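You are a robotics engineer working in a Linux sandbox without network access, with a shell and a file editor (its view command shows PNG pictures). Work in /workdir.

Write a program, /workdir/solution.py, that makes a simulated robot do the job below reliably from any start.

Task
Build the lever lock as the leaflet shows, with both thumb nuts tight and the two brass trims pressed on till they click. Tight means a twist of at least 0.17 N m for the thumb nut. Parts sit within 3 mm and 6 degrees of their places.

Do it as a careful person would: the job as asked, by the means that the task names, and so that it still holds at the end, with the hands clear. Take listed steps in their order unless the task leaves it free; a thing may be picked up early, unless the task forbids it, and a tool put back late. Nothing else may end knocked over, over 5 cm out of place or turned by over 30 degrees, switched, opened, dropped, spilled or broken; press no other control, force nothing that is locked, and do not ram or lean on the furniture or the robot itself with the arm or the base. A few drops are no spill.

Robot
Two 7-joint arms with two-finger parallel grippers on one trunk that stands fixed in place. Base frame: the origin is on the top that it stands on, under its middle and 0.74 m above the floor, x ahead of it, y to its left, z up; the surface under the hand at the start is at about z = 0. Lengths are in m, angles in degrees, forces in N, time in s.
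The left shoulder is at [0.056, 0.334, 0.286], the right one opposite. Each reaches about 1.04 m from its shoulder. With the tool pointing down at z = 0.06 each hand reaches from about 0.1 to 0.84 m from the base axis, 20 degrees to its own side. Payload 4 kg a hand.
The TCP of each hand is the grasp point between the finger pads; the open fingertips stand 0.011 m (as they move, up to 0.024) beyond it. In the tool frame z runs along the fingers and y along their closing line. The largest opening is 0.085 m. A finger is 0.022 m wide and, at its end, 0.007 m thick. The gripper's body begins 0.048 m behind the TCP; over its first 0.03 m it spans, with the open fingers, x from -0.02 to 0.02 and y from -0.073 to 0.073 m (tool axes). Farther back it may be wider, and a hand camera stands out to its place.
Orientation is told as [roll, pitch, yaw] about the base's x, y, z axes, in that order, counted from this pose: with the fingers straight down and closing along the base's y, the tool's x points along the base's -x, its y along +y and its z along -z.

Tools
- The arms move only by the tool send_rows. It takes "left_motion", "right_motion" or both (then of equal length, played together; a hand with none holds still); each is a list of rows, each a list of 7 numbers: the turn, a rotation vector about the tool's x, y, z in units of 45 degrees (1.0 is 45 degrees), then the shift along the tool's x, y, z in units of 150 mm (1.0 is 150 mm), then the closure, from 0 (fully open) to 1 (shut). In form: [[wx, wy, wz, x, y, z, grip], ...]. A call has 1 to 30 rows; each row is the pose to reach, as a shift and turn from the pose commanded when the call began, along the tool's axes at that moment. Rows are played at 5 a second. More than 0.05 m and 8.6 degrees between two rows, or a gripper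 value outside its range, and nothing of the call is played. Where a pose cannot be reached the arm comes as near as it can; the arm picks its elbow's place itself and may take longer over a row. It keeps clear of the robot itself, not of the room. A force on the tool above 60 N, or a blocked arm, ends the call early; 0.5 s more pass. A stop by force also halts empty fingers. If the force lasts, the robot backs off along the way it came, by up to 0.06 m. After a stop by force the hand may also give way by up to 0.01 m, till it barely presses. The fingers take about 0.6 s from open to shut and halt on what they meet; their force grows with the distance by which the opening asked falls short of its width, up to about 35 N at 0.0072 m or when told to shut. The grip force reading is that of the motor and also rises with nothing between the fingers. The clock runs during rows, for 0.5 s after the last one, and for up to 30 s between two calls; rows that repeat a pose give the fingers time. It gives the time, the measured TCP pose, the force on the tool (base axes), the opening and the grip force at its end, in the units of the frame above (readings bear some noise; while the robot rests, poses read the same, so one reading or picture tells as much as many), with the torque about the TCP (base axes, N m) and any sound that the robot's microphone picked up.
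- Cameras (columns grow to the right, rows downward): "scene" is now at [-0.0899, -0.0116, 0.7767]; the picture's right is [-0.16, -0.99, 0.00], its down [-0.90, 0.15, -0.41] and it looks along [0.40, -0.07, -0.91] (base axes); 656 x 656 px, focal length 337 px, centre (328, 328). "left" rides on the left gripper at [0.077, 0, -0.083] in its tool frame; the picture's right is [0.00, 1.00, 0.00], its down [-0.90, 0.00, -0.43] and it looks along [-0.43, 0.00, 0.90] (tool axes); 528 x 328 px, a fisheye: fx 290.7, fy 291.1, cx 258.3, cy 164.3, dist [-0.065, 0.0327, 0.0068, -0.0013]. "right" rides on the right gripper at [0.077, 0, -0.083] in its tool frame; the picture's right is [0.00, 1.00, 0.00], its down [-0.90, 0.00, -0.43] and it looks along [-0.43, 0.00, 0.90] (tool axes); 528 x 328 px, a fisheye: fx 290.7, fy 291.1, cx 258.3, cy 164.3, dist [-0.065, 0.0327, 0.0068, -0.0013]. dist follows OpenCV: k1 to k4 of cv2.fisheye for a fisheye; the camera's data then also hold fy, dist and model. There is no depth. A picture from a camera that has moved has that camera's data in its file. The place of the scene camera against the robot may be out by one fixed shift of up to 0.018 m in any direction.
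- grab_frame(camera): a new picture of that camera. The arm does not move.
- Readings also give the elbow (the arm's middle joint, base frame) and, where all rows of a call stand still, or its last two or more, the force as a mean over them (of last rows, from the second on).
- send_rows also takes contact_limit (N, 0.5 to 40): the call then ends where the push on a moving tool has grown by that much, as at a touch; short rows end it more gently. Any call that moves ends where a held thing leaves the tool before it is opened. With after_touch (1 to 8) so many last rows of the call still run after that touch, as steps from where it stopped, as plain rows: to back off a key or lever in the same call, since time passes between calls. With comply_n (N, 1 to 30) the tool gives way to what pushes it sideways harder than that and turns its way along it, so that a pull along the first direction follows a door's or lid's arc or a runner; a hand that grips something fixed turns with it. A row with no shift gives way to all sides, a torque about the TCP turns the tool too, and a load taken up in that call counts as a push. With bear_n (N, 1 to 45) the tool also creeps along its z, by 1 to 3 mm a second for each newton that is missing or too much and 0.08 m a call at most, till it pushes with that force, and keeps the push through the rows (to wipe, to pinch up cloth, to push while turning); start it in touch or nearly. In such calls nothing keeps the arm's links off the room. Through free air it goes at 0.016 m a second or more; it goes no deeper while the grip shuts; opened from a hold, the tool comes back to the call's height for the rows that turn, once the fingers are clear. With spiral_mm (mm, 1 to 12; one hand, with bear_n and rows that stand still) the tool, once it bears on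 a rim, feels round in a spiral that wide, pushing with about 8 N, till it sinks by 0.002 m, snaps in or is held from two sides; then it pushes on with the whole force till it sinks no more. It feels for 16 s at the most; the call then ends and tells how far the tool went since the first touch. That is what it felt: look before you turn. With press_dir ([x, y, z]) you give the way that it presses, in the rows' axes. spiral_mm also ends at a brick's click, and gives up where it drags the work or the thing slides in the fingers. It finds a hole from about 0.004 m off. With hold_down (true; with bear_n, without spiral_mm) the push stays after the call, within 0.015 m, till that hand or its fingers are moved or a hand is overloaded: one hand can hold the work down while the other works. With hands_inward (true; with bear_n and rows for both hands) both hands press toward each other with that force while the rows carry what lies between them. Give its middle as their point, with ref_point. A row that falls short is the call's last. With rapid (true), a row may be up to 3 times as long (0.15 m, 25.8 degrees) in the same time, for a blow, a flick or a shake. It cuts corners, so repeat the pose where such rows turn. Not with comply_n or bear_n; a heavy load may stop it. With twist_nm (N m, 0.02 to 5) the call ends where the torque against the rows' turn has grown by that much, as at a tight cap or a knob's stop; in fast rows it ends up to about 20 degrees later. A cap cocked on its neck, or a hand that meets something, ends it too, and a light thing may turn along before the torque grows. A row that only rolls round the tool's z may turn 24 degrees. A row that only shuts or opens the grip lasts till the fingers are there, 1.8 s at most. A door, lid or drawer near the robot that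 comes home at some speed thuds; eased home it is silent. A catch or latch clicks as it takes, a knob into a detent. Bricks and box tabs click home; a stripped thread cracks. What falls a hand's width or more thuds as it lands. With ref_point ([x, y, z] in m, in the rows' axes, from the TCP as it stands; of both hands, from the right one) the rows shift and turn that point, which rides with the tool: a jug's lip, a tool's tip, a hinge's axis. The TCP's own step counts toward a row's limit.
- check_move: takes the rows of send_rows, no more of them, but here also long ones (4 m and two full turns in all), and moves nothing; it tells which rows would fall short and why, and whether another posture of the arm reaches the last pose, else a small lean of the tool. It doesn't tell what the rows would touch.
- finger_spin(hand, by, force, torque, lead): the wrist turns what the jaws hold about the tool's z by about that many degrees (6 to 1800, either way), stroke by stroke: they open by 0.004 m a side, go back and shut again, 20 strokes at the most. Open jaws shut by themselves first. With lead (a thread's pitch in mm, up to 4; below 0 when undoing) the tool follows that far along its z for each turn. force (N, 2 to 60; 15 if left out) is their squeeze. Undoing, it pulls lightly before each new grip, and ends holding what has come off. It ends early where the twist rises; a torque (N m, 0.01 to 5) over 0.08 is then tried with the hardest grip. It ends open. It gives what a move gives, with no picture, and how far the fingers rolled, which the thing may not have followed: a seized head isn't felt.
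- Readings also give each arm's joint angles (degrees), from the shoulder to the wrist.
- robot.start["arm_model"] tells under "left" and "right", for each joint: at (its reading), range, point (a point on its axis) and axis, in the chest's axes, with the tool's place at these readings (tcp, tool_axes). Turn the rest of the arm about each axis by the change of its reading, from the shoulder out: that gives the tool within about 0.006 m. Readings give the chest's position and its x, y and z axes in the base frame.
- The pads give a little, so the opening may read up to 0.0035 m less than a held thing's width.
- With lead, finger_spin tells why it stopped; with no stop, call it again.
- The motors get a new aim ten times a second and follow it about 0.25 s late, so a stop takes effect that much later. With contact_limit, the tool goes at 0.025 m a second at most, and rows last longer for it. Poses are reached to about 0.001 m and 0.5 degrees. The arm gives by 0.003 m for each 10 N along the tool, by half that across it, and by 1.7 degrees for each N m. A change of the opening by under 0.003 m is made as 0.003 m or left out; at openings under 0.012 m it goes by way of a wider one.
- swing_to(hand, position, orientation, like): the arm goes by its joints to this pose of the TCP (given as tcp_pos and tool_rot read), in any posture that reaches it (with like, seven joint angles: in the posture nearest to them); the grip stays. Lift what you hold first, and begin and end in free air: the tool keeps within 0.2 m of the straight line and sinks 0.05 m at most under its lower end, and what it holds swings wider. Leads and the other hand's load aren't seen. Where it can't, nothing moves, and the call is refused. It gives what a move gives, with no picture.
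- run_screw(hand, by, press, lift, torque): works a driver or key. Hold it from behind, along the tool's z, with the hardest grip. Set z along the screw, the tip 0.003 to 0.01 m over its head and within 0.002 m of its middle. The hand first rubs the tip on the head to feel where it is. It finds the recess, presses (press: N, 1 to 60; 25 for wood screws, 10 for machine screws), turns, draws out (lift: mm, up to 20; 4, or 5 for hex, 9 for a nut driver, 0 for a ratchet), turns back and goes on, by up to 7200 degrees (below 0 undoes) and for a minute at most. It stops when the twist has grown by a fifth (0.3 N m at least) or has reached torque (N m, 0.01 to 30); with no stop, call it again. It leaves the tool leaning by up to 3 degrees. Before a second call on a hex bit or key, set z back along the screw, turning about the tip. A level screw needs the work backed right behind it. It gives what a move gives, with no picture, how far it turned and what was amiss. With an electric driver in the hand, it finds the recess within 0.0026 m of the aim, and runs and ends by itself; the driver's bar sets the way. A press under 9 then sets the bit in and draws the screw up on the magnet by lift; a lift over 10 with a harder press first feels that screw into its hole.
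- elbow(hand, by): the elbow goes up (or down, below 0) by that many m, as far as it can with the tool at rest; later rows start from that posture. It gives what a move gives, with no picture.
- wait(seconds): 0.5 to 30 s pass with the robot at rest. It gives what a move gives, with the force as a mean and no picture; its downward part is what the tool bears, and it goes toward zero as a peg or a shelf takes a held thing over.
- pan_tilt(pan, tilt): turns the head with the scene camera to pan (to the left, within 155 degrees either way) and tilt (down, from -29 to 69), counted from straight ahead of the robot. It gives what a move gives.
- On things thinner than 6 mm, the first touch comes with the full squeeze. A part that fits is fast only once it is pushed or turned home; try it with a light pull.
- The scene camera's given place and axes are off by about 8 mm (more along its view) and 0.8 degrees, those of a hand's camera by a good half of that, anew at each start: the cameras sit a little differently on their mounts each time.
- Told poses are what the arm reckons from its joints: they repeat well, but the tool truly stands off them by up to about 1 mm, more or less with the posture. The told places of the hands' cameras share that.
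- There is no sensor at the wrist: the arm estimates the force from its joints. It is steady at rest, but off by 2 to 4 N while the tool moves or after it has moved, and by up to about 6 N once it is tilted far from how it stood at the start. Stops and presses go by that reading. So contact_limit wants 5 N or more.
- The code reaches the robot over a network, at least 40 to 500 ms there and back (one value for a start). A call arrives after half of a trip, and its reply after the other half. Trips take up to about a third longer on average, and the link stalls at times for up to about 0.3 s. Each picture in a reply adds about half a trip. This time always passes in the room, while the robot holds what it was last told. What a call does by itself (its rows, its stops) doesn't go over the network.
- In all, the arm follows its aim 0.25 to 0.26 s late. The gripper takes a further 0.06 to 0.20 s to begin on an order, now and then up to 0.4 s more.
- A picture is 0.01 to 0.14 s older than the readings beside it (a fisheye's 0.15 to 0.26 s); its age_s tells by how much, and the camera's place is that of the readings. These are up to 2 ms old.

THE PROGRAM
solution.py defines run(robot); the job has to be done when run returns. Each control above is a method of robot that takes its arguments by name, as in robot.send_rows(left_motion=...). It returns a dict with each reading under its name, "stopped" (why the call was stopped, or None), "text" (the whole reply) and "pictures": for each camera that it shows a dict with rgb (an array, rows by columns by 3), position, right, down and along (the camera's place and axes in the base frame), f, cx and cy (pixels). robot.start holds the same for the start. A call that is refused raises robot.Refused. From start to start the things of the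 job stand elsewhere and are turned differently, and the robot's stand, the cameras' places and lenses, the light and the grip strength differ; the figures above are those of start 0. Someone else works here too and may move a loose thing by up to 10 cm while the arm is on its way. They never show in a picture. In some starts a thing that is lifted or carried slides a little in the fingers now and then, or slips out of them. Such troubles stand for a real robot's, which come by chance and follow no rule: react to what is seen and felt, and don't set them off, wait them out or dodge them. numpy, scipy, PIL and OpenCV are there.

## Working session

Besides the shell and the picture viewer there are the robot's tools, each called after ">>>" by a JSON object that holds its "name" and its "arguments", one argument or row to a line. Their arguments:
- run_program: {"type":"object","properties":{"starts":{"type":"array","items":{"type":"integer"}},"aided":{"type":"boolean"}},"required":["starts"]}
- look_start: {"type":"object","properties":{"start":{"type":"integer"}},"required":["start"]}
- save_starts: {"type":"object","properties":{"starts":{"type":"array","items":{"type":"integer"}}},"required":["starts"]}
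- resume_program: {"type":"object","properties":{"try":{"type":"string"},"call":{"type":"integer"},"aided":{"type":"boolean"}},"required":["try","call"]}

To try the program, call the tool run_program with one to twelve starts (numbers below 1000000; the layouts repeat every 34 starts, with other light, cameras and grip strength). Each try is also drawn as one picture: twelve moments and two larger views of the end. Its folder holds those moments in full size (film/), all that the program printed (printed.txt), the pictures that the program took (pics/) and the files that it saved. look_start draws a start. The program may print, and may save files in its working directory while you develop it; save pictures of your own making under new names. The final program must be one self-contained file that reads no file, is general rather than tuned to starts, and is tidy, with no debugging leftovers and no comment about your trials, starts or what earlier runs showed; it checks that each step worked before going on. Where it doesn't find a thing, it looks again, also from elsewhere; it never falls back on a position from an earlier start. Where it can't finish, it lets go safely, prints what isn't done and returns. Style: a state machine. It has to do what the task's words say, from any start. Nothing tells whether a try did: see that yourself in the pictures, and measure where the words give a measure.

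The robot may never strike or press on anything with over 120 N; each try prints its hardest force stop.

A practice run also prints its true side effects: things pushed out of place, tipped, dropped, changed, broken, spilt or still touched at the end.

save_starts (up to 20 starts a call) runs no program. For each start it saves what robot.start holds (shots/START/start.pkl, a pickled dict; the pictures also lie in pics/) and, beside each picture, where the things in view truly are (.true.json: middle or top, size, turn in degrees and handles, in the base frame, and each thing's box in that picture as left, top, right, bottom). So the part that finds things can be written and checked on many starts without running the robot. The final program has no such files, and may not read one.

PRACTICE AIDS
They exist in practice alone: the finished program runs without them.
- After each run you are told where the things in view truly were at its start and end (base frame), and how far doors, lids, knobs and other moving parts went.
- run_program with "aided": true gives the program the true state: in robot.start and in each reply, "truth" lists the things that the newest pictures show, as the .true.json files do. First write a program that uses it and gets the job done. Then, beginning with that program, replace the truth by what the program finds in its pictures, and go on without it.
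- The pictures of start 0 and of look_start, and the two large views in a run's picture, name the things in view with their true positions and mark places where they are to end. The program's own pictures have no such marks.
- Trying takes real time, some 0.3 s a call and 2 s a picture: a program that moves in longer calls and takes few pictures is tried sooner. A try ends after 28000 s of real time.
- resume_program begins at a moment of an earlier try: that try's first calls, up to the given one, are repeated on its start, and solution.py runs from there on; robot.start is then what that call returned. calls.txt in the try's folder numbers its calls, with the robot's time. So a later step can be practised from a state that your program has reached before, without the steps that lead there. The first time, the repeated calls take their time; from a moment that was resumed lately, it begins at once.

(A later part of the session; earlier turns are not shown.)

```bash
cd /workdir; cat src/70_planning.py; cat src/25_parts.py
```

```text
# ----------------------------------------------------------------------------------------------
# Choosing how to hold a part so that it can be both taken and put in its place
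# ----------------------------------------------------------------------------------------------

# Ways to hold a part, as arrays: the tool's poses in the part's axes, the part's widths and the costs.
Holds = collections.namedtuple("Holds", "tools widths costs")
Stand = collections.namedtuple("Stand", "cost tool opening pose")
Plan = collections.namedtuple("Plan", "cost part arm held width take put final")

LEANS = [0, *(sign * lean for lean in (5, 10, 15, 20, *range(28, 180, 8)) for sign in (1, -1))]
STEEPEST = 60.5
STROKE, POKE = 96, 13


def holds_from(rows):
    return Holds(*map(np.array, zip(*rows)))


@functools.cache
def holds_of(kind, rescue=False):
    """All ways to hold the part; those that have less of it between the pads cost more."""
    rows = []
    for grip, side, lean in itertools.product([*kind.grips, *kind.rescue * rescue], (-90, 90)[:1 + kind.turns % 2], LEANS):
        closing = turn(y=90) if grip.yaw is None else turn(z=grip.yaw)
        tool = shift(*grip.point) @ closing @ tool_at((0, 0, 0), side, lean)
        acrosses = (0, 4, -4, 7.5, -7.5, 9, -9)[:7 if rescue else 5]
        for (rank, share), across in itertools.product(enumerate((1, 0.78, 0.57, 0.42, 0.25)), acrosses):
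            if grip.depth * share > 2:
                rows.append((tool @ shift(across, 0, grip.depth * share - tip_depth(grip.width)), grip.width,
                             grip.cost + 0.6 * rank + abs(across) / 5 + 4 * (kind is KNOB and lean < -10)))
    return holds_from(rows)


def way_out(tool):
    """The steepest direction in which the pads slide off what they hold."""
    return unit(UP - tool[:3, 1] * tool[2, 1])


def backed(tool, distance):
    return shift(*way_out(tool) * distance) @ tool


def swung(start, end):
    """The shortest turn from one direction to another."""
    return turn(*unit(np.cross(start, end) + (1e-9, 0, 0)) * np.degrees(np.arccos(np.clip(start @ end, -1, 1))))


def load_of(kind, held):
    """Balls round a part that is held in this pose of the tool's axes."""
    box = np.array(list(itertools.product(*np.linspace(kind.shape.points.min(0), kind.shape.points.max(0), 3).T)))
    return np.c_[apply(held, box), np.full(len(box), 4)]


@functools.cache
def outer_faces(kind):
    """The faces of the part's hull, each as its normal divided by its distance from the centre of mass."""
    planes = np.unique(ConvexHull(kind.shape.points - kind.shape.centre).equations.round(3), axis=0)
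    return planes[:, :3] / -planes[:, 3:]


def tumbles(kind, tool, width, tried):
    """Ways to let go of a part that is held so: the directions in its axes that point down, the heights and the costs.

    What counts most is how near to a good rest the part will topple. Directions near the `tried` ones cost more."""
    good = np.array([-(rest @ twin)[2, :3] for rest in kind.rests[:None if kind in (KEY, KNOB) else 1] for twin in kind.twins])
    slants = [(turn(z=yaw) @ turn(y=slant))[:3, 2] for slant in (25, 42, 55) for yaw in range(0, 360, 45)]
    downs = np.r_[[good[np.argmax(good @ tool[:3, 2])]], np.array([UP, *slants]) @ tool[:3, :3].T]
    faces, landed = outer_faces(kind), downs[:, None] + 0.13 * np.r_[np.eye(3), -np.eye(3)]
    for _ in range(6):
        landed = unit(faces[np.argmax(landed @ faces.T, -1)])
    part, hand = ((points @ downs.T).max(0) for points in (kind.shape.points, apply(tool, hand_corners(width + 10))))
    heights, upright = np.maximum(0, 0.8 + hand - part), downs @ tool[:3, 2]
    costs = 12 * np.arccos(np.clip((landed @ good.T).max(-1), -1, 1)).mean(1) + 2 * np.arccos(np.clip((downs @ good.T).max(1), -1, 1))
    costs += 4 * sum(downs @ old > 0.96 for old in tried)
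    usable = (upright > 0.52) & (np.ptp(kind.shape.points @ downs.T, axis=0) < 100)
    return downs, heights, np.where(usable, costs + heights / 3 + 2 * (1 - upright), np.inf)


def strokes(nut, tool):
    """The poses between which the tool turns to run the nut down."""
    return [about(nut, share * STROKE) @ tool for share in (-0.5, 0, 0.5)]


class Site:
    """A pose at which a part is to be taken or put, among the things round it.

    At its `seat` in the lock a steep slant costs more, and a nut needs room for the hand's strokes.
    Only the holds with the indices `among` are thought of. In a tight spot the fingers may come down `askew`,
    opened wider, and turn the part by that angle as they shut. Their closing line may slope by the sine `roll`.
    Tool poses near the `failed` ones cost more. The pads open by `play` more than the part's width as they pass it."""

    def __init__(self, room, kind, pose, things, holds, failed, seat=False, among=slice(None), askew=0, roll=0.6, play=1.5):
        self.room, self.kind, self.pose, self.holds, self.failed, self.seat = room, kind, pose, holds, failed, seat
        self.around, self.owns, self.play = Relief(apply(pose, kind.middle), things), {}, play
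        self.wider, pose = round(26 * np.tan(np.radians(abs(askew)))), about(pose @ shift(*kind.middle), askew) @ pose
        self.poses, self.known, self.unreached = pose @ np.array(kind.twins), {}, set()
        slants = np.full((len(holds.costs), len(self.poses)), np.inf)
        if not askew or self.around.headroom(apply(pose, 0.8 * kind.shape.points + 0.2 * kind.middle)) > 0:
            slants[among] = self._slants(self.poses @ holds.tools[among, None], holds.widths[among, None] + self.wider, roll)
        self.costs = slants / 12 + (np.maximum(slants - 20, 0) / 6 if seat else 0) + np.sqrt(abs(askew)) / 2
        self.floors = self.costs.min(1)
        self.fingers = functools.cache(self._fingers)

    def _own_room(self, points, way=UP):
        """How far the points could go on against this direction before one of them meets the part itself."""
        key = tuple(np.round(way * 30))
        if key not in self.owns:
            frame = shift(z=300) @ swung(way, UP) @ shift(*-apply(self.pose, self.kind.middle))
            self.owns[key] = frame, Relief(frame[:3, 3] * 0, [(self.kind.shape, frame @ self.pose)])
        frame, relief = self.owns[key]
        return relief.headroom(apply(frame, points))

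    def _slants(self, tools, widths, roll):
        """How much each of these tool poses slants, the closing line's slope counted in; infinite where it is of no use."""
        slants, slopes = np.degrees(np.arccos(np.clip(-tools[..., 2, 2], -1, 1))), np.abs(tools[..., 2, 1])
        usable = (slants <= STEEPEST) & (slopes < roll)
        for width in np.unique(widths):
            some = usable & (widths == width)
            near, clear = (hand_corners(width + play) @ tools[some][:, :3, :3].transpose(0, 2, 1) + tools[some][:, None, :3, 3]
                           for play in (1.5, self.play))
            usable[some] = (self.around.headroom(near) > 0) & ((self._own_room(clear) > 0) | (slopes[some] > 0.03))
        return np.where(usable, slants + 20 * slopes, np.inf)

    def _fingers(self, hold, twin):
        """The cost of the cramped room that the fingers have here, and how far to open them; None if they have none."""
        tool, width = self.poses[twin] @ self.holds.tools[hold], self.holds.widths[hold] + self.wider
        way = way_out(tool)
        if self._own_room(apply(tool, hand_points(width + self.play)), way) < 0:
            return None
        for cost, spare, margin in ((0, 10, 3), (0.3, 6, 2.5), (0.8, 4.5, 1.5), (1.6, 4, 0.5), (3, 3, 0), (6, 1, 0)):
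            points = apply(tool, hand_points(width - self.wider, width + spare))
            swept = points + np.arange(0, 61 if way[2] < 0.999 else 1, 10)[:, None, None] * way
            if self.around.headroom(swept, margin).min() > 0.4 and self._own_room(points[-2 * len(FINGER_BODY.points):], way) > 0:
                if self.room.clearance(points[::7]) > margin:
                    cost += sum(3 for old in self.failed if np.all(apart(old, tool) < (8, 12)))
                    return cost, max(width + max(spare, 3), 12.5)
        return None

    def reached(self, arm, stand):
        """Whether the arm can come down to this stand."""
        tool = stand.tool
        attitude = arm.side, *np.round(tool[:3, :3] * 20).ravel()
        if attitude not in self.unreached:
            turns = strokes(stand.pose, tool) if self.seat and self.kind is NUT else []
            way = [backed(tool, 45), tool] if abs(tool[2, 1]) > 0.05 else [tool]
            if self.room.stance(arm.limb, [raised(way[0], load_of(self.kind, inverse(tool) @ stand.pose)), *way, *turns]):
                return True
        self.unreached.add(attitude)
        return False

    def stand(self, arm, hold):
        """The best way for this arm to stand here with the hold of this index; None if there is none."""
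        if (arm.side, hold) not in self.known:
            options = []
            for twin in np.flatnonzero(np.isfinite(self.costs[hold])):
                tool = self.poses[twin] @ self.holds.tools[hold]
                bend = arm.limb.bend(tool)
                room = self.fingers(hold, twin) if 22 < bend < 146 else None
                if room:
                    roll = abs(arm.limb.sketch(tool)[6])
                    ease = max(0, 45 - bend) / 15 + max(0, bend - 135) / 10 + roll / 400 + max(0, roll - 150) / 8
                    ease += np.interp(length(tool[:2, 3] - arm.limb.shoulder[:2] * (1, -1)), (80, 140, 280), (12, 1.4, 0))
                    options.append(Stand(room[0] + ease + self.costs[hold, twin], tool, room[1], self.poses[twin]))
            options.sort(key=lambda option: option.cost)
            self.known[arm.side, hold] = next((option for option in options if self.reached(arm, option)), None)
        return self.known[arm.side, hold]

    def handy(self, arms):
        """Indices of the holds that can be used here, as far as the tool's attitude tells."""
        holds, found = np.argsort(self.holds.costs + self.floors)[:np.isfinite(self.floors).sum()], set()
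        attitudes = list(map(tuple, np.round(self.holds.tools[holds, :3, :3], 2).reshape(-1, 9)))
        for hold, attitude in zip(holds, attitudes):
            if attitude not in found and any(self.stand(arm, hold) for arm in arms):
                found.add(attitude)
        return holds[[attitude in found for attitude in attitudes]]


def best_plan(arms, part, here, there, limit=np.inf):
    """The cheapest way under the limit for one arm to bring the part from one site to the other, or None."""
    best, holds = None, here.holds
    floors = holds.costs + here.floors + there.floors
    for hold in np.argsort(floors):
        if floors[hold] >= limit:
            break
        for arm in arms:
            put = there.stand(arm, hold)
            take = put and here.stand(arm, hold)
            if take and holds.costs[hold] + take.cost + put.cost < limit:
                limit = holds.costs[hold] + take.cost + put.cost
                best = Plan(limit, part, arm, inverse(holds.tools[hold]), holds.widths[hold], take, put, there.seat)
    return best


class Planner:
    def __init__(self, bench):
        self.bench, self.failed, self.tumbled = bench, [], []

    def site(self, part, pose, holds=None, **options):
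        return Site(self.bench.room, part.kind, pose, self.bench.things(part), holds or holds_of(part.kind), self.failed, **options)

    def free_spots(self, part):
        """Places on the bench where the part can be set down, those with most room and nearest the case first."""
        spots = apply(self.bench.case, grid(range(-400, 341, 30), range(-280, 181, 30), 0))
        things = [apply(self.bench.case, CASE.points[::5]), *(other.points for other in self.bench.loose if other is not part)]
        room = self.bench.room
        gaps = np.min([cdist(spots[:, :2], np.concatenate(things)[:, :2]).min(1), room.workplace(spots),
                       room.robot(spots + 100 * UP) - 40], 0) - part.kind.radius
        covered = np.any([Delaunay(points[:, :2]).find_simplex(spots[:, :2]) >= 0 for points in things], 0)
        costs = length(spots - self.bench.case[:3, 3]) - 5 * np.minimum(gaps, 50)
        return spaced((spots[index] for index in np.argsort(costs) if gaps[index] > 12 and not covered[index]), 80)

    def stops(self, part, spot):
        """The poses in which the part can rest at this spot."""
        return [planar(*spot, yaw) @ rest for rest in part.kind.rests
                for yaw in range(0, 360 // (part.kind.turns if abs(rest[2, 2]) > 0.99 else 1), 45)]

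    def plan(self, arms, parts, goal):
        """How to bring one of the parts to the goal, or else to a stop on the way; None if there is no way."""
        first = parts[0]
        if first.strayed and first.kind not in (KEY, KNOB) and first.kind.tilt(first.pose) > 12:
            return self.rescue(arms, first)
        there = self.site(first, goal, seat=True)
        best = self._cheapest(arms, [(part, self.site(part, part.pose)) for part in parts], there)
        if not best or best.take.opening < best.width + 3.5:
            skews = [(part, self.site(part, part.pose, askew=askew)) for askew in (12, -12, 24, -24, 36, -36)
                     for part in parts if part.kind.turns < ROUND or 10 < tilt_of(part.pose) < 170]
            best = self._cheapest(arms, skews, there, best)
        return best or self.rescue(arms, first)

    def _cheapest(self, arms, heres, there, best=None):
        for part, here in heres:
            best = best_plan(arms, part, here, there, best.cost if best else np.inf) or best
        if best and (best.cost < 10 or len(heres) > 2):
            return best
        puts, limit = there.handy(arms), best.cost - 3 if best else np.inf
        for part, here in heres:
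            takes = here.handy(arms)
            for count, spot in enumerate(self.free_spots(part)[:24] if len(takes) and len(puts) else []):
                if best and count > 2 - len(heres):
                    break
                for stop in self.stops(part, spot):
                    second = best_plan(arms, part, self.site(part, stop, among=puts), there, limit)
                    first = second and best_plan(arms, part, here, self.site(part, stop, among=takes), limit - second.cost)
                    if first:
                        best, limit = first, first.cost + second.cost - 1
        return best

    def stand(self, plan, pose, **options):
        """The stand for the plan's arm and hold with the part in this pose; None if there is none."""
        holds = holds_from([(inverse(plan.held), plan.width, 0)])
        return self.site(plan.part, pose, holds, play=4, **options).stand(plan.arm, 0)

    def rescue(self, arms, part):
        """How to take a part that lies badly and to let it go at a free spot, as near to upright as can be; or None."""
        holds, best, tried = holds_of(part.kind, rescue=True), None, set()
        ends = functools.cache(lambda hold: tumbles(part.kind, holds.tools[hold], holds.widths[hold], self.tumbled)[2].min())
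        for askew in (0, 15, -15, 30, -30):
            here = self.site(part, part.pose, holds, askew=askew)
            floors = {hold: holds.costs[hold] + here.floors[hold] + ends(hold) for hold in np.flatnonzero(np.isfinite(here.floors))}
            for hold, arm in itertools.product(sorted(floors, key=floors.get), arms):
                limit, attitude = best.cost if best else np.inf, (arm.side, *np.round(holds.tools[hold, :3, :3], 2).ravel())
                if floors[hold] >= limit or len(tried) > (8 if best else 40):
                    break
                take = attitude not in tried and here.stand(arm, hold)
                if take and holds.costs[hold] + take.cost + ends(hold) < limit:
                    tried.add(attitude)
                    best = self.way_down(Plan(holds.costs[hold] + take.cost, part, arm, inverse(holds.tools[hold]),
                                              holds.widths[hold], take, None, False), limit) or best
        return best

    def way_down(self, plan, limit=np.inf):
        """The plan changed so that it lets the held part go on the bench; None if that cannot be done under the limit."""
        kind, spots = plan.part.kind, self.free_spots(plan.part)[:6]
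        for down, height, cost in sorted(zip(*tumbles(kind, inverse(plan.held), plan.width, self.tumbled)), key=lambda way: way[2]):
            for spot in spots if plan.cost + cost < limit else []:
                poses = (planar(*spot[:2], height, yaw) @ kind.resting(swung(down, -UP)) for yaw in range(0, 360, 45))
                if stands := [stand for pose in poses if (stand := self.stand(plan, pose, roll=0.85))]:
                    return plan._replace(cost=plan.cost + cost, put=min(stands, key=lambda stand: stand.cost), final=False)
        return None

    def pokes(self, arms, part):
        """Arms and tool poses that have both fingertips on a fitted part, beside its hole; the best first."""
        top = *part.kind.middle[:2], part.kind.shape.high[2] + 1
        holds = holds_from([(tool_at(top, yaw, lean) @ shift(-11 * np.sign(lean), 0, -tip_depth(POKE)), POKE, 0)
                            for yaw in range(0, 360 // part.kind.turns, 30) for lean in LEANS[:11]])
        site = self.site(part, part.pose, holds)
        options = [(stand.cost + rank - tilt_of(stand.tool) / 4, arm, stand.tool) for rank, arm in enumerate(arms)
                   for hold in range(len(holds.costs)) if (stand := site.stand(arm, hold))]
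        if not options:
            raise NoWay("no hand gets there to press")
        return [option[1:] for option in sorted(options, key=lambda option: option[0])]


# ----------------------------------------------------------------------------------------------
# The kit's parts, each in axes of its own with z up as it sits in the lock
# ----------------------------------------------------------------------------------------------

UPRIGHT, OVER = [np.eye(4)], [turn(x=180)]
ON_SIDE, ON_END = [turn(x=90), turn(x=-90)], [turn(y=90), turn(y=-90)]

# A point that the pads must cover, how far past it they may reach, their closing direction (None for along z)
# and the part's width there.
Grip = collections.namedtuple("Grip", "point depth yaw width cost", defaults=[0.0])


class Kind:
    """A kind of part.

    `twins` are the turns that leave the part looking the same. `rests` are its attitudes on the bench, the usual
    one first; after a fall it may lie on any of its `sides`, and may then be taken by the `rescue` grips too.
    `drop` is how far over its seat it is let go, where the fingers cannot follow it down; if it meets something
    more than `slack` above that, it has not gone in. It comes down on a slant from `berth` along the case's x,
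    to pass what stands close by its seat."""

    def __init__(self, name, colour, shape, grips=(), rescue=(), turns=1, flip=None,
                 rests=UPRIGHT, sides=OVER + ON_SIDE + ON_END, drop=0.0, slack=1.5, berth=0.0):
        self.name, self.colour, self.shape, self.grips, self.rescue = name, colour, shape, grips, rescue
        self.turns, self.drop, self.slack, self.berth = turns, drop, slack, berth
        self.middle = (shape.points.min(0) + shape.points.max(0)) / 2
        self.radius = float(length(shape.points - self.middle).max())
        self.twins = [turn(z=360 / turns * k) for k in range(turns)]
        if flip:
            self.twins += [self.turned(*flip) @ twin for twin in self.twins]
        self.rests, self.sides = [self.resting(attitude) for attitude in rests], []
        for side in (*rests, *sides):
            if all((old @ twin)[2, :3] @ side[2, :3] < 0.9 for old in self.sides for twin in self.twins):
                self.sides.append(side)

    def turned(self, x=0.0, y=0.0, z=0.0):
        """The turn by this rotation vector round the part's middle."""
        return shift(*self.middle) @ turn(x, y, z) @ shift(*-self.middle)

    def resting(self, attitude):
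        """The pose in this attitude with the middle over the origin and the lowest point at z = 0."""
        x, y, _ = apply(attitude, self.middle)
        return shift(-x, -y, -apply(attitude, self.shape.points)[:, 2].min()) @ attitude

    def tilt(self, pose):
        """How far the part in this pose leans from upright."""
        return min(tilt_of(pose @ twin) for twin in self.twins)


def lever(name, notch, gate):
    outline = np.r_[[(-50.9, 12.9), (-50.9, -12.9), (-25, -12.9), (-19, notch), (-9, notch), (-3.5, -12.9), (0, -12.9)],
                    arc(0, 0, 12, -70, 70), [(0, 12.9)]]
    window = [(-40, -4.3), (-32, -4.3), (-32, gate - 2), (-25, gate - 2), (-25, -4.3), (-17, -4.3),
              (-17, 4.3), (-25, 4.3), (-25, gate + 2), (-32, gate + 2), (-32, 4.3), (-40, 4.3)]
    shape = Shape(prism(outline, 0, LEVER), disc(0, 0, 3.95, 0, LEVER, hole=True), prism(window, 0, LEVER, hole=True))
    edges = (-48, 90, 26, 1), (-36, 90, 26, 0.5), (-26, 90, 26, 0.3), (-1, 90, 26, 1), (-19.5, 0, 63, 2)
    rescue = [*(Grip((x, 0, z), 7, *edge) for x, *edge in edges for z in (0, LEVER)),
              *(Grip((x, y, 2), 8, None, LEVER, 1) for x, y in ((-46, 0), (7, 0), (-30, 8), (-30, -8), (-8, 8), (-8, -6)))]
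    return Kind(f"{name} lever", name, shape, [Grip((-36, 0, LEVER), 7, 90, 26)], rescue,
                sides=OVER + ON_SIDE, drop=2.5, slack=1.2)


LEVER = 4.0
ROUND = 24
LEVERS = [lever("red", -11.2, 1.4), lever("blue", -8.1, -2.05), lever("yellow", -10.1, 0.4),
          lever("green", -11.8, 2.25), lever("purple", -8.8, -0.75)]
SPRING = Kind(
    "spring", "coil", Shape(disc(0, 0, 6.4, -16, 16), pose=shift(z=6.4) @ turn(y=90)),
    [Grip((x, 0, 6.4), 5.6, 90, 12.8, abs(x) / 8) for x in (0, 2, -2, 10, -10)] + [Grip((0, 0, 6.4), 5.4, 0, 32, 3)],
    turns=2, sides=ON_END, drop=3, slack=2.5, berth=-5)
LATCH = Kind(
    "latch bolt", "brass",
    Shape(prism([(-63.4, 9.9), (-51.1, -9.9), (-30.4, -9.9), (-30.4, 9.9)], 0, 17.9),
          block(-30.4, 53.9, -3.9, 3.9, 0, 15.8), block(53.9, 61.9, -17.7, 9.8, 0, 15.8)),
    [Grip((x, 0, 15.8), 13.8, 90, 8, abs(x + 4) / 20) for x in (-6, 8, 22)] + [Grip((-40, 0, 17.9), 15, 90, 19.8, 4)],
    [Grip((x, 0, 8), 7, yaw, width, abs(x + 4) / 20) for x in (-16, -4, 12, 28, 40) for yaw, width in ((90, 8), (None, 15.8))],
    sides=OVER + ON_SIDE, slack=2.6)
SNIB = Kind(
    "snib", "orange",
    Shape(block(-16.8, -2.7, -8.9, 8.9, 0, 20), block(-2.7, 2.7, -5, 5, 0, 20), block(2.7, 11.1, -10.8, 10.8, 0, 20)),
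    [Grip((-2.85, 0, 20), 16, 0, 28), Grip((6, 0, 20), 16, 90, 21.6, 3)],
    [Grip((-2.85, 0, 10), 7, 0, 28), Grip((6, 0, 10), 7, 90, 21.6), Grip((-11, 0, 10), 5, 90, 17.8, 1),
     Grip((-2.85, 0, 10), 7, None, 20)], flip=(180, 0, 0), slack=6)
FOLLOWER = Kind(
    "follower", "black",
    Shape(disc(0, 0, 10.9, 0, 22), block(-4.5, 4.5, -4.5, 4.5, 0, 22, hole=True),
          prism(apply(turn(z=114), np.c_[rectangle(10.3, 31, -3.45, 3.45), np.zeros(4)])[:, :2], 6.4, 16.2)),
    [Grip((0, 0, 22), 16, yaw, 21.8, abs(yaw - 24) / 40) for yaw in (24, 4, 44, -16, 64)],
    [*(Grip((0, 0, 11), 7, yaw, 21.8) for yaw in (24, -16, 64)), Grip((0, 0, 11), 7, None, 22, 1),
     *(Grip((0, 0, z), 4, yaw, 21.8, 1) for z in (1.5, 20.5) for yaw in (92, 114, 136))])
DEAD_BOLT = Kind(
    "dead bolt", "steel",
    Shape(block(-87, -54, -13.9, 13.9, 0, 17.6), block(-54, 12.2, -12, 12, 0, 3.8), disc(0, 0, 3.85, 0, 3.8, hole=True),
          block(-37.9, -33.2, -2.8, 2.8, 3.8, 24.8)),
    [Grip((x, 0, 17.6), 14.6, 90, 28, cost) for x, cost in ((-56, 0), (-70, 1), (-85, 2))]
    + [Grip((-35.5, 0, 24.8), 12, yaw, 5, 4) for yaw in (0, 90)],
    [Grip((x, 0, 9), 7, yaw, width) for x in (-62, -78) for yaw, width in ((90, 28), (None, 17.6))],
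    sides=OVER + ON_SIDE, slack=6)
SLEEVE = Kind(
    "sleeve", "white", Shape(*ring(0, 0, 3.5, 7.15, 0, 24.7)),
    [Grip((0, 0, 24.7), 16.7, 90, 14.3), Grip((0, 0, 16), 5, 90, 14.3, 1.5)], [Grip((0, 0, 12.3), 5, None, 24.7, 2)],
    turns=ROUND, flip=(180, 0, 0), rests=UPRIGHT + ON_END[:1], drop=10, slack=4)
BARREL = Kind(
    "key barrel", "brass",
    Shape(prism(np.r_[arc(0, 0, 8.9, -75.4, 255.4), arc(0, 0, 4, 235.8, -55.8)], 0, 22)),
    [Grip((0, 0, 22), 16, yaw, 17.8, abs(yaw) / 40) for yaw in (0, 20, -20, 40, -40)],
    [*(Grip((0, 0, 14), 6, yaw, 17.8) for yaw in range(0, 180, 20)), Grip((0, 0, 11), 6, None, 22, 2)], flip=(0, 180, 0))
HANDLE = block(-36, 5.2, 5.2, 19, PLATE, 16.5)
COVER = Kind(
    "clear plate", None,
    Shape(block(-79.4, 79.4, -59.4, 59.4, 0, PLATE), block(-76.4, 76.4, -56.4, 56.4, PLATE - 0.01, PLATE, hole=True),
          HANDLE, *ring(*SPINDLE, 17.4, 19.7, PLATE, 4.5),
          prism(arc(-22, -38.1, 14.5, radius_y=19.55), PLATE, 4.5),
          prism(arc(-22, -38.1, 12.55, radius_y=17.6), PLATE, 4.5, hole=True),
          disc(*SPINDLE, 6.85, PLATE - 0.01, PLATE, hole=True),
          *(disc(x, y, 3.46, PLATE - 0.01, PLATE, hole=True) for x, y in STUDS), spacing=2, opaque=Shape(HANDLE)),
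    [Grip((-6, 12.1, 16.5), 11.5, 90, 13.8), Grip((-15.4, 12.1, 16.5), 11.5, 0, 41.2, 2)], sides=(), slack=3.5)
NUT = Kind(
    "thumb nut", "brass", Shape(disc(0, 0, 7, 0, 3), disc(0, 0, 11.6, 3, 13), disc(0, 0, 3.2, 0, 13, hole=True)),
    [Grip((0, 0, 13), 10.5, 90, 23.4)], [Grip((0, 0, 8), 6, 90, 23.4), Grip((0, 0, 6.5), 6, None, 13, 1)],
    turns=ROUND, slack=9)
ROUND_TRIM = Kind(
    "round trim", "brass", Shape(*ring(0, 0, 6.8, 16.4, 0, 7.7)),
    [Grip((0, 0, 7.7), 6.7, 90, 33)], [Grip((0, 0, 3.8), 5, 90, 33), Grip((10, 0, 3.8), 6, None, 7.7, 1)],
    turns=ROUND, sides=ON_SIDE, slack=5.5)
OVAL_TRIM = Kind(
    "oval trim", "brass",
    Shape(prism(arc(0, -4.05, 12, radius_y=17), 0, 7.7), prism(keyhole(4.45, 2.8, 13.9), 0, 7.7, hole=True)),
    [Grip((0, -4.05, 7.7), 6.7, 0, 24), Grip((0, -4.05, 7.7), 6.7, 90, 34, 3)],
    [Grip((0, -4.05, 3.8), 5, yaw, width, 1) for yaw, width in ((0, 24), (90, 34), (None, 7.7))], sides=ON_END, slack=5.5)
KEY = Kind(
    "key", None,
    Shape(prism(arc(0, 59.1, 15.8, radius_y=12.7), -2.4, 2.4), prism(arc(0, 61.7, 8, radius_y=5.7), -2.4, 2.4, hole=True),
          rod(3.4, 0, 46.6), prism([(-3.4, 4.6), (-3.4, 18.6), (-12.3, 18.6), (-12.3, 14.5), (-10.3, 14), (-10.3, 12),
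                                    (-13.3, 11.5), (-13.3, 9), (-11.5, 8.5), (-11.5, 4.6)], -1.6, 1.6),
          pose=turn(z=90) @ turn(x=90)),
    [Grip((0, 0, 54), 6, 0, 4.8), *(Grip((x, 0, 59.1), 5, 90, 31.6, 3 + abs(x) / 2) for x in (0, 2.4, -2.4))],
    [Grip((x, 0, z), 5.6, 90, 6.8, (34 - z) / 10) for x in (3.4, -3.4) for z in (31, 34)]
    + [Grip((x, 0, 11), 3.8, 90, 16.7, 2) for x in (1.6, -1.6)],
    rests=ON_END, sides=(), slack=4)
KNOB_SPINDLE = Shape(block(-3.5, 3.5, -3.5, 3.5, 0, 34.6), spacing=0.6)
KNOB_HEAD = Shape(lathe(0, 0, [(10, 34.6), (10, 37.5), (6.3, 39), (6.3, 46.8), (13.5, 49.8), (17.2, 53.8), (18.1, 58.8),
                               (17, 63.8), (14, 66.8), (9, 68)]))
KNOB = Kind(
    "knob", "white", Shape(*KNOB_SPINDLE.solids, *KNOB_HEAD.solids),
    [Grip((0, 0, 58.8), 8.8, yaw, 36, abs(yaw - 45) / 60) for yaw in range(0, 90, 15)] + [Grip((0, 0, 22), 5, 90, 7, 2)],
    turns=4, rests=[np.eye(4), turn(y=76), turn(y=180)], sides=(), slack=4)

TRIMS = [OVAL_TRIM, ROUND_TRIM]
FELT = [NUT, KEY]
PITCH = 1.0
TIGHT = 0.2

BOARD = 8.0
LEVER_BOARD = Kind(
    "lever board", None,
    Shape(block(-137, 137, -50, 50, 0, BOARD),
          *(block(x - 28, x + 28, y - 8, y + 8, BOARD, 16) for x, y in ((-94, -28), (0, -28), (94, -28), (-94, 28), (0, 28))),
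          *(disc(x, y, 1.8, BOARD, 14) for x in (82, 106) for y in (20, 36)), spacing=4))
KEY_BOARD = Kind(
    "key board", None,
    Shape(block(-30, 91, -83, 28, 0, BOARD), block(-14, 14, -17.5, 14.5, BOARD, 33),
          block(47, 75, -14, 14, BOARD, 33), block(57, 65, -4, 4, BOARD, 33, hole=True),
          disc(0, -61, 2.8, BOARD, 18), disc(61, -61, 2.8, BOARD, 18), spacing=2.5))
BOARDS = [LEVER_BOARD, KEY_BOARD]
KEY_STAND = shift(0, 1, BOARD)


# ----------------------------------------------------------------------------------------------
# The leaflet: the parts in their order, with their places in the case's axes
# ----------------------------------------------------------------------------------------------

LID = RIM + PLATE
STEPS = [
    (SPRING, planar(50.3, 35, FLOOR)),
    (LATCH, planar(-32, 35, FLOOR)),
    (SNIB, planar(78, -32, FLOOR)),
    (FOLLOWER, planar(*SPINDLE, FLOOR)),
    (DEAD_BOLT, planar(*PIVOT, FLOOR)),
    *((kind, planar(*PIVOT, FLOOR + 3.8 + LEVER * layer)) for layer, kind in enumerate(LEVERS)),
    *((SLEEVE, planar(*stud, FLOOR)) for stud in STUDS),
    (BARREL, planar(*KEYHOLE, FLOOR)),
    (COVER, planar(0, 0, RIM)),
    *((NUT, planar(*stud, LID)) for stud in STUDS),
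    (OVAL_TRIM, planar(*KEYHOLE, LID)),
    (ROUND_TRIM, planar(*SPINDLE, LID)),
    (KEY, planar(*KEYHOLE, FLOOR)),
    (KNOB, planar(*SPINDLE, FLOOR + 3)),
]
```

```bash
cd /workdir; cat dev/t_find.py; diff src_v7/30_pictures.py src/30_pictures.py; diff src_v7/40_finding.py src/40_finding.py; ls /tmp/bench_old | head -3
```

```text
exec(open('/workdir/dev/tools.py').read())
def bench_of(k,verbose=True):
    pics,C=survey(k); C=fit([pics[2]],CASE,C,[3,3,2,.5,.5,3]); C=planar(*C[:2,3],0,yaw_of(C)); b=Bench(C,room_of(k,C)); t0=time.time(); n=[]
    for p in pics[2:]: b.observe(p); n.append(len(b.missing()))
    out=[f'{k}: {time.time()-t0:.0f}s',n,[(p.kind.name,float(round(p.worth,2))) for p in b.loose if p.worth<0.58]]
    for K in set(b.wanted):
        if sum(p.kind is K for p in b.loose)<b.wanted.count(K): out.append('MISSING '+K.name)
    for K,T,t in true_poses(k):
        c=[p for p in b.loose if p.kind is K]
        if c:
            p=min(c,key=lambda p:length(p.middle-apply(T,K.middle))); d=length(p.middle-apply(T,K.middle))
            a=min(length(rotation_vector(inverse(p.pose@tw)@T)) for tw in K.twins) if t<20 else abs(tilt_of(p.pose)-t)
            if d>4 or a>(10 if K not in (KNOB,) else 50): out.append(f'BAD {K.name} {d:.0f}mm {a:.0f}deg w{p.worth:.2f}')
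    if verbose: print(*out,flush=True)
    pickle.dump(dict(case=C,loose=[(p.kind.name,p.pose,p.worth,p.distance) for p in b.loose]),open(f'/workdir/dev/bench/{k%34}.pkl','wb'))
    return b,pics
if __name__=='__main__':
    for k in (list(map(int,sys.argv[1:])) if sys.argv[1] not in 'ab' else SURVEYS['ab'.index(sys.argv[1])::2]): bench_of(k)
16c16
<     "yellow": (47, 11, (0.45, 0.65, 2, 3), (70, 110, 300, 301), 0.1),
---
>     "yellow": (47, 11, (0.1, 0.55, 2, 3), (70, 110, 300, 301), 0.1),
233,234c233,234
< def agreement(picture, shape, pose, others=()):
<     """The share of the shape's visible edges that the picture bears out; 0 if too few are in sight."""
---
> def agreement(picture, shape, pose, others=(), marked=None):
>     """The share of the shape's visible edges, or of the marked ones, that the picture bears out; 0 if too few show."""
235a236,237
>     if marked is not None:
>         index, outline = index[marked[index]], outline[marked[index]]
138a139,146
> def either_side_up(pictures, kind, pose, others):
>     """Of a lever in this pose and the same turned over, the pose whose notch and gate the pictures bear out."""
>     over = kind.turned(x=180)
>     marked = cdist(kind.shape.points, apply(over, kind.shape.points)).min(1) > 0.75
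>     poses = pose, fit(pictures, kind.shape, pose @ over, [1, 1, 0.3, 1, 1, 2], shift(*apply(pose, kind.middle)), others)
>     return max(poses, key=lambda pose: sum(agreement(picture, kind.shape, pose, others, marked) for picture in pictures))
> 
> 
387c395,398
<         return max(found, key=lambda sighting: sighting.worth - 0.15 * self.refutals(sighting))
---
>         best = max(found, key=lambda sighting: sighting.worth - 0.15 * self.refutals(sighting))
>         if kind in LEVERS:
>             best.pose = either_side_up(pictures, kind, best.pose, lock)
>         return best
0.pkl
1.pkl
10.pkl
```

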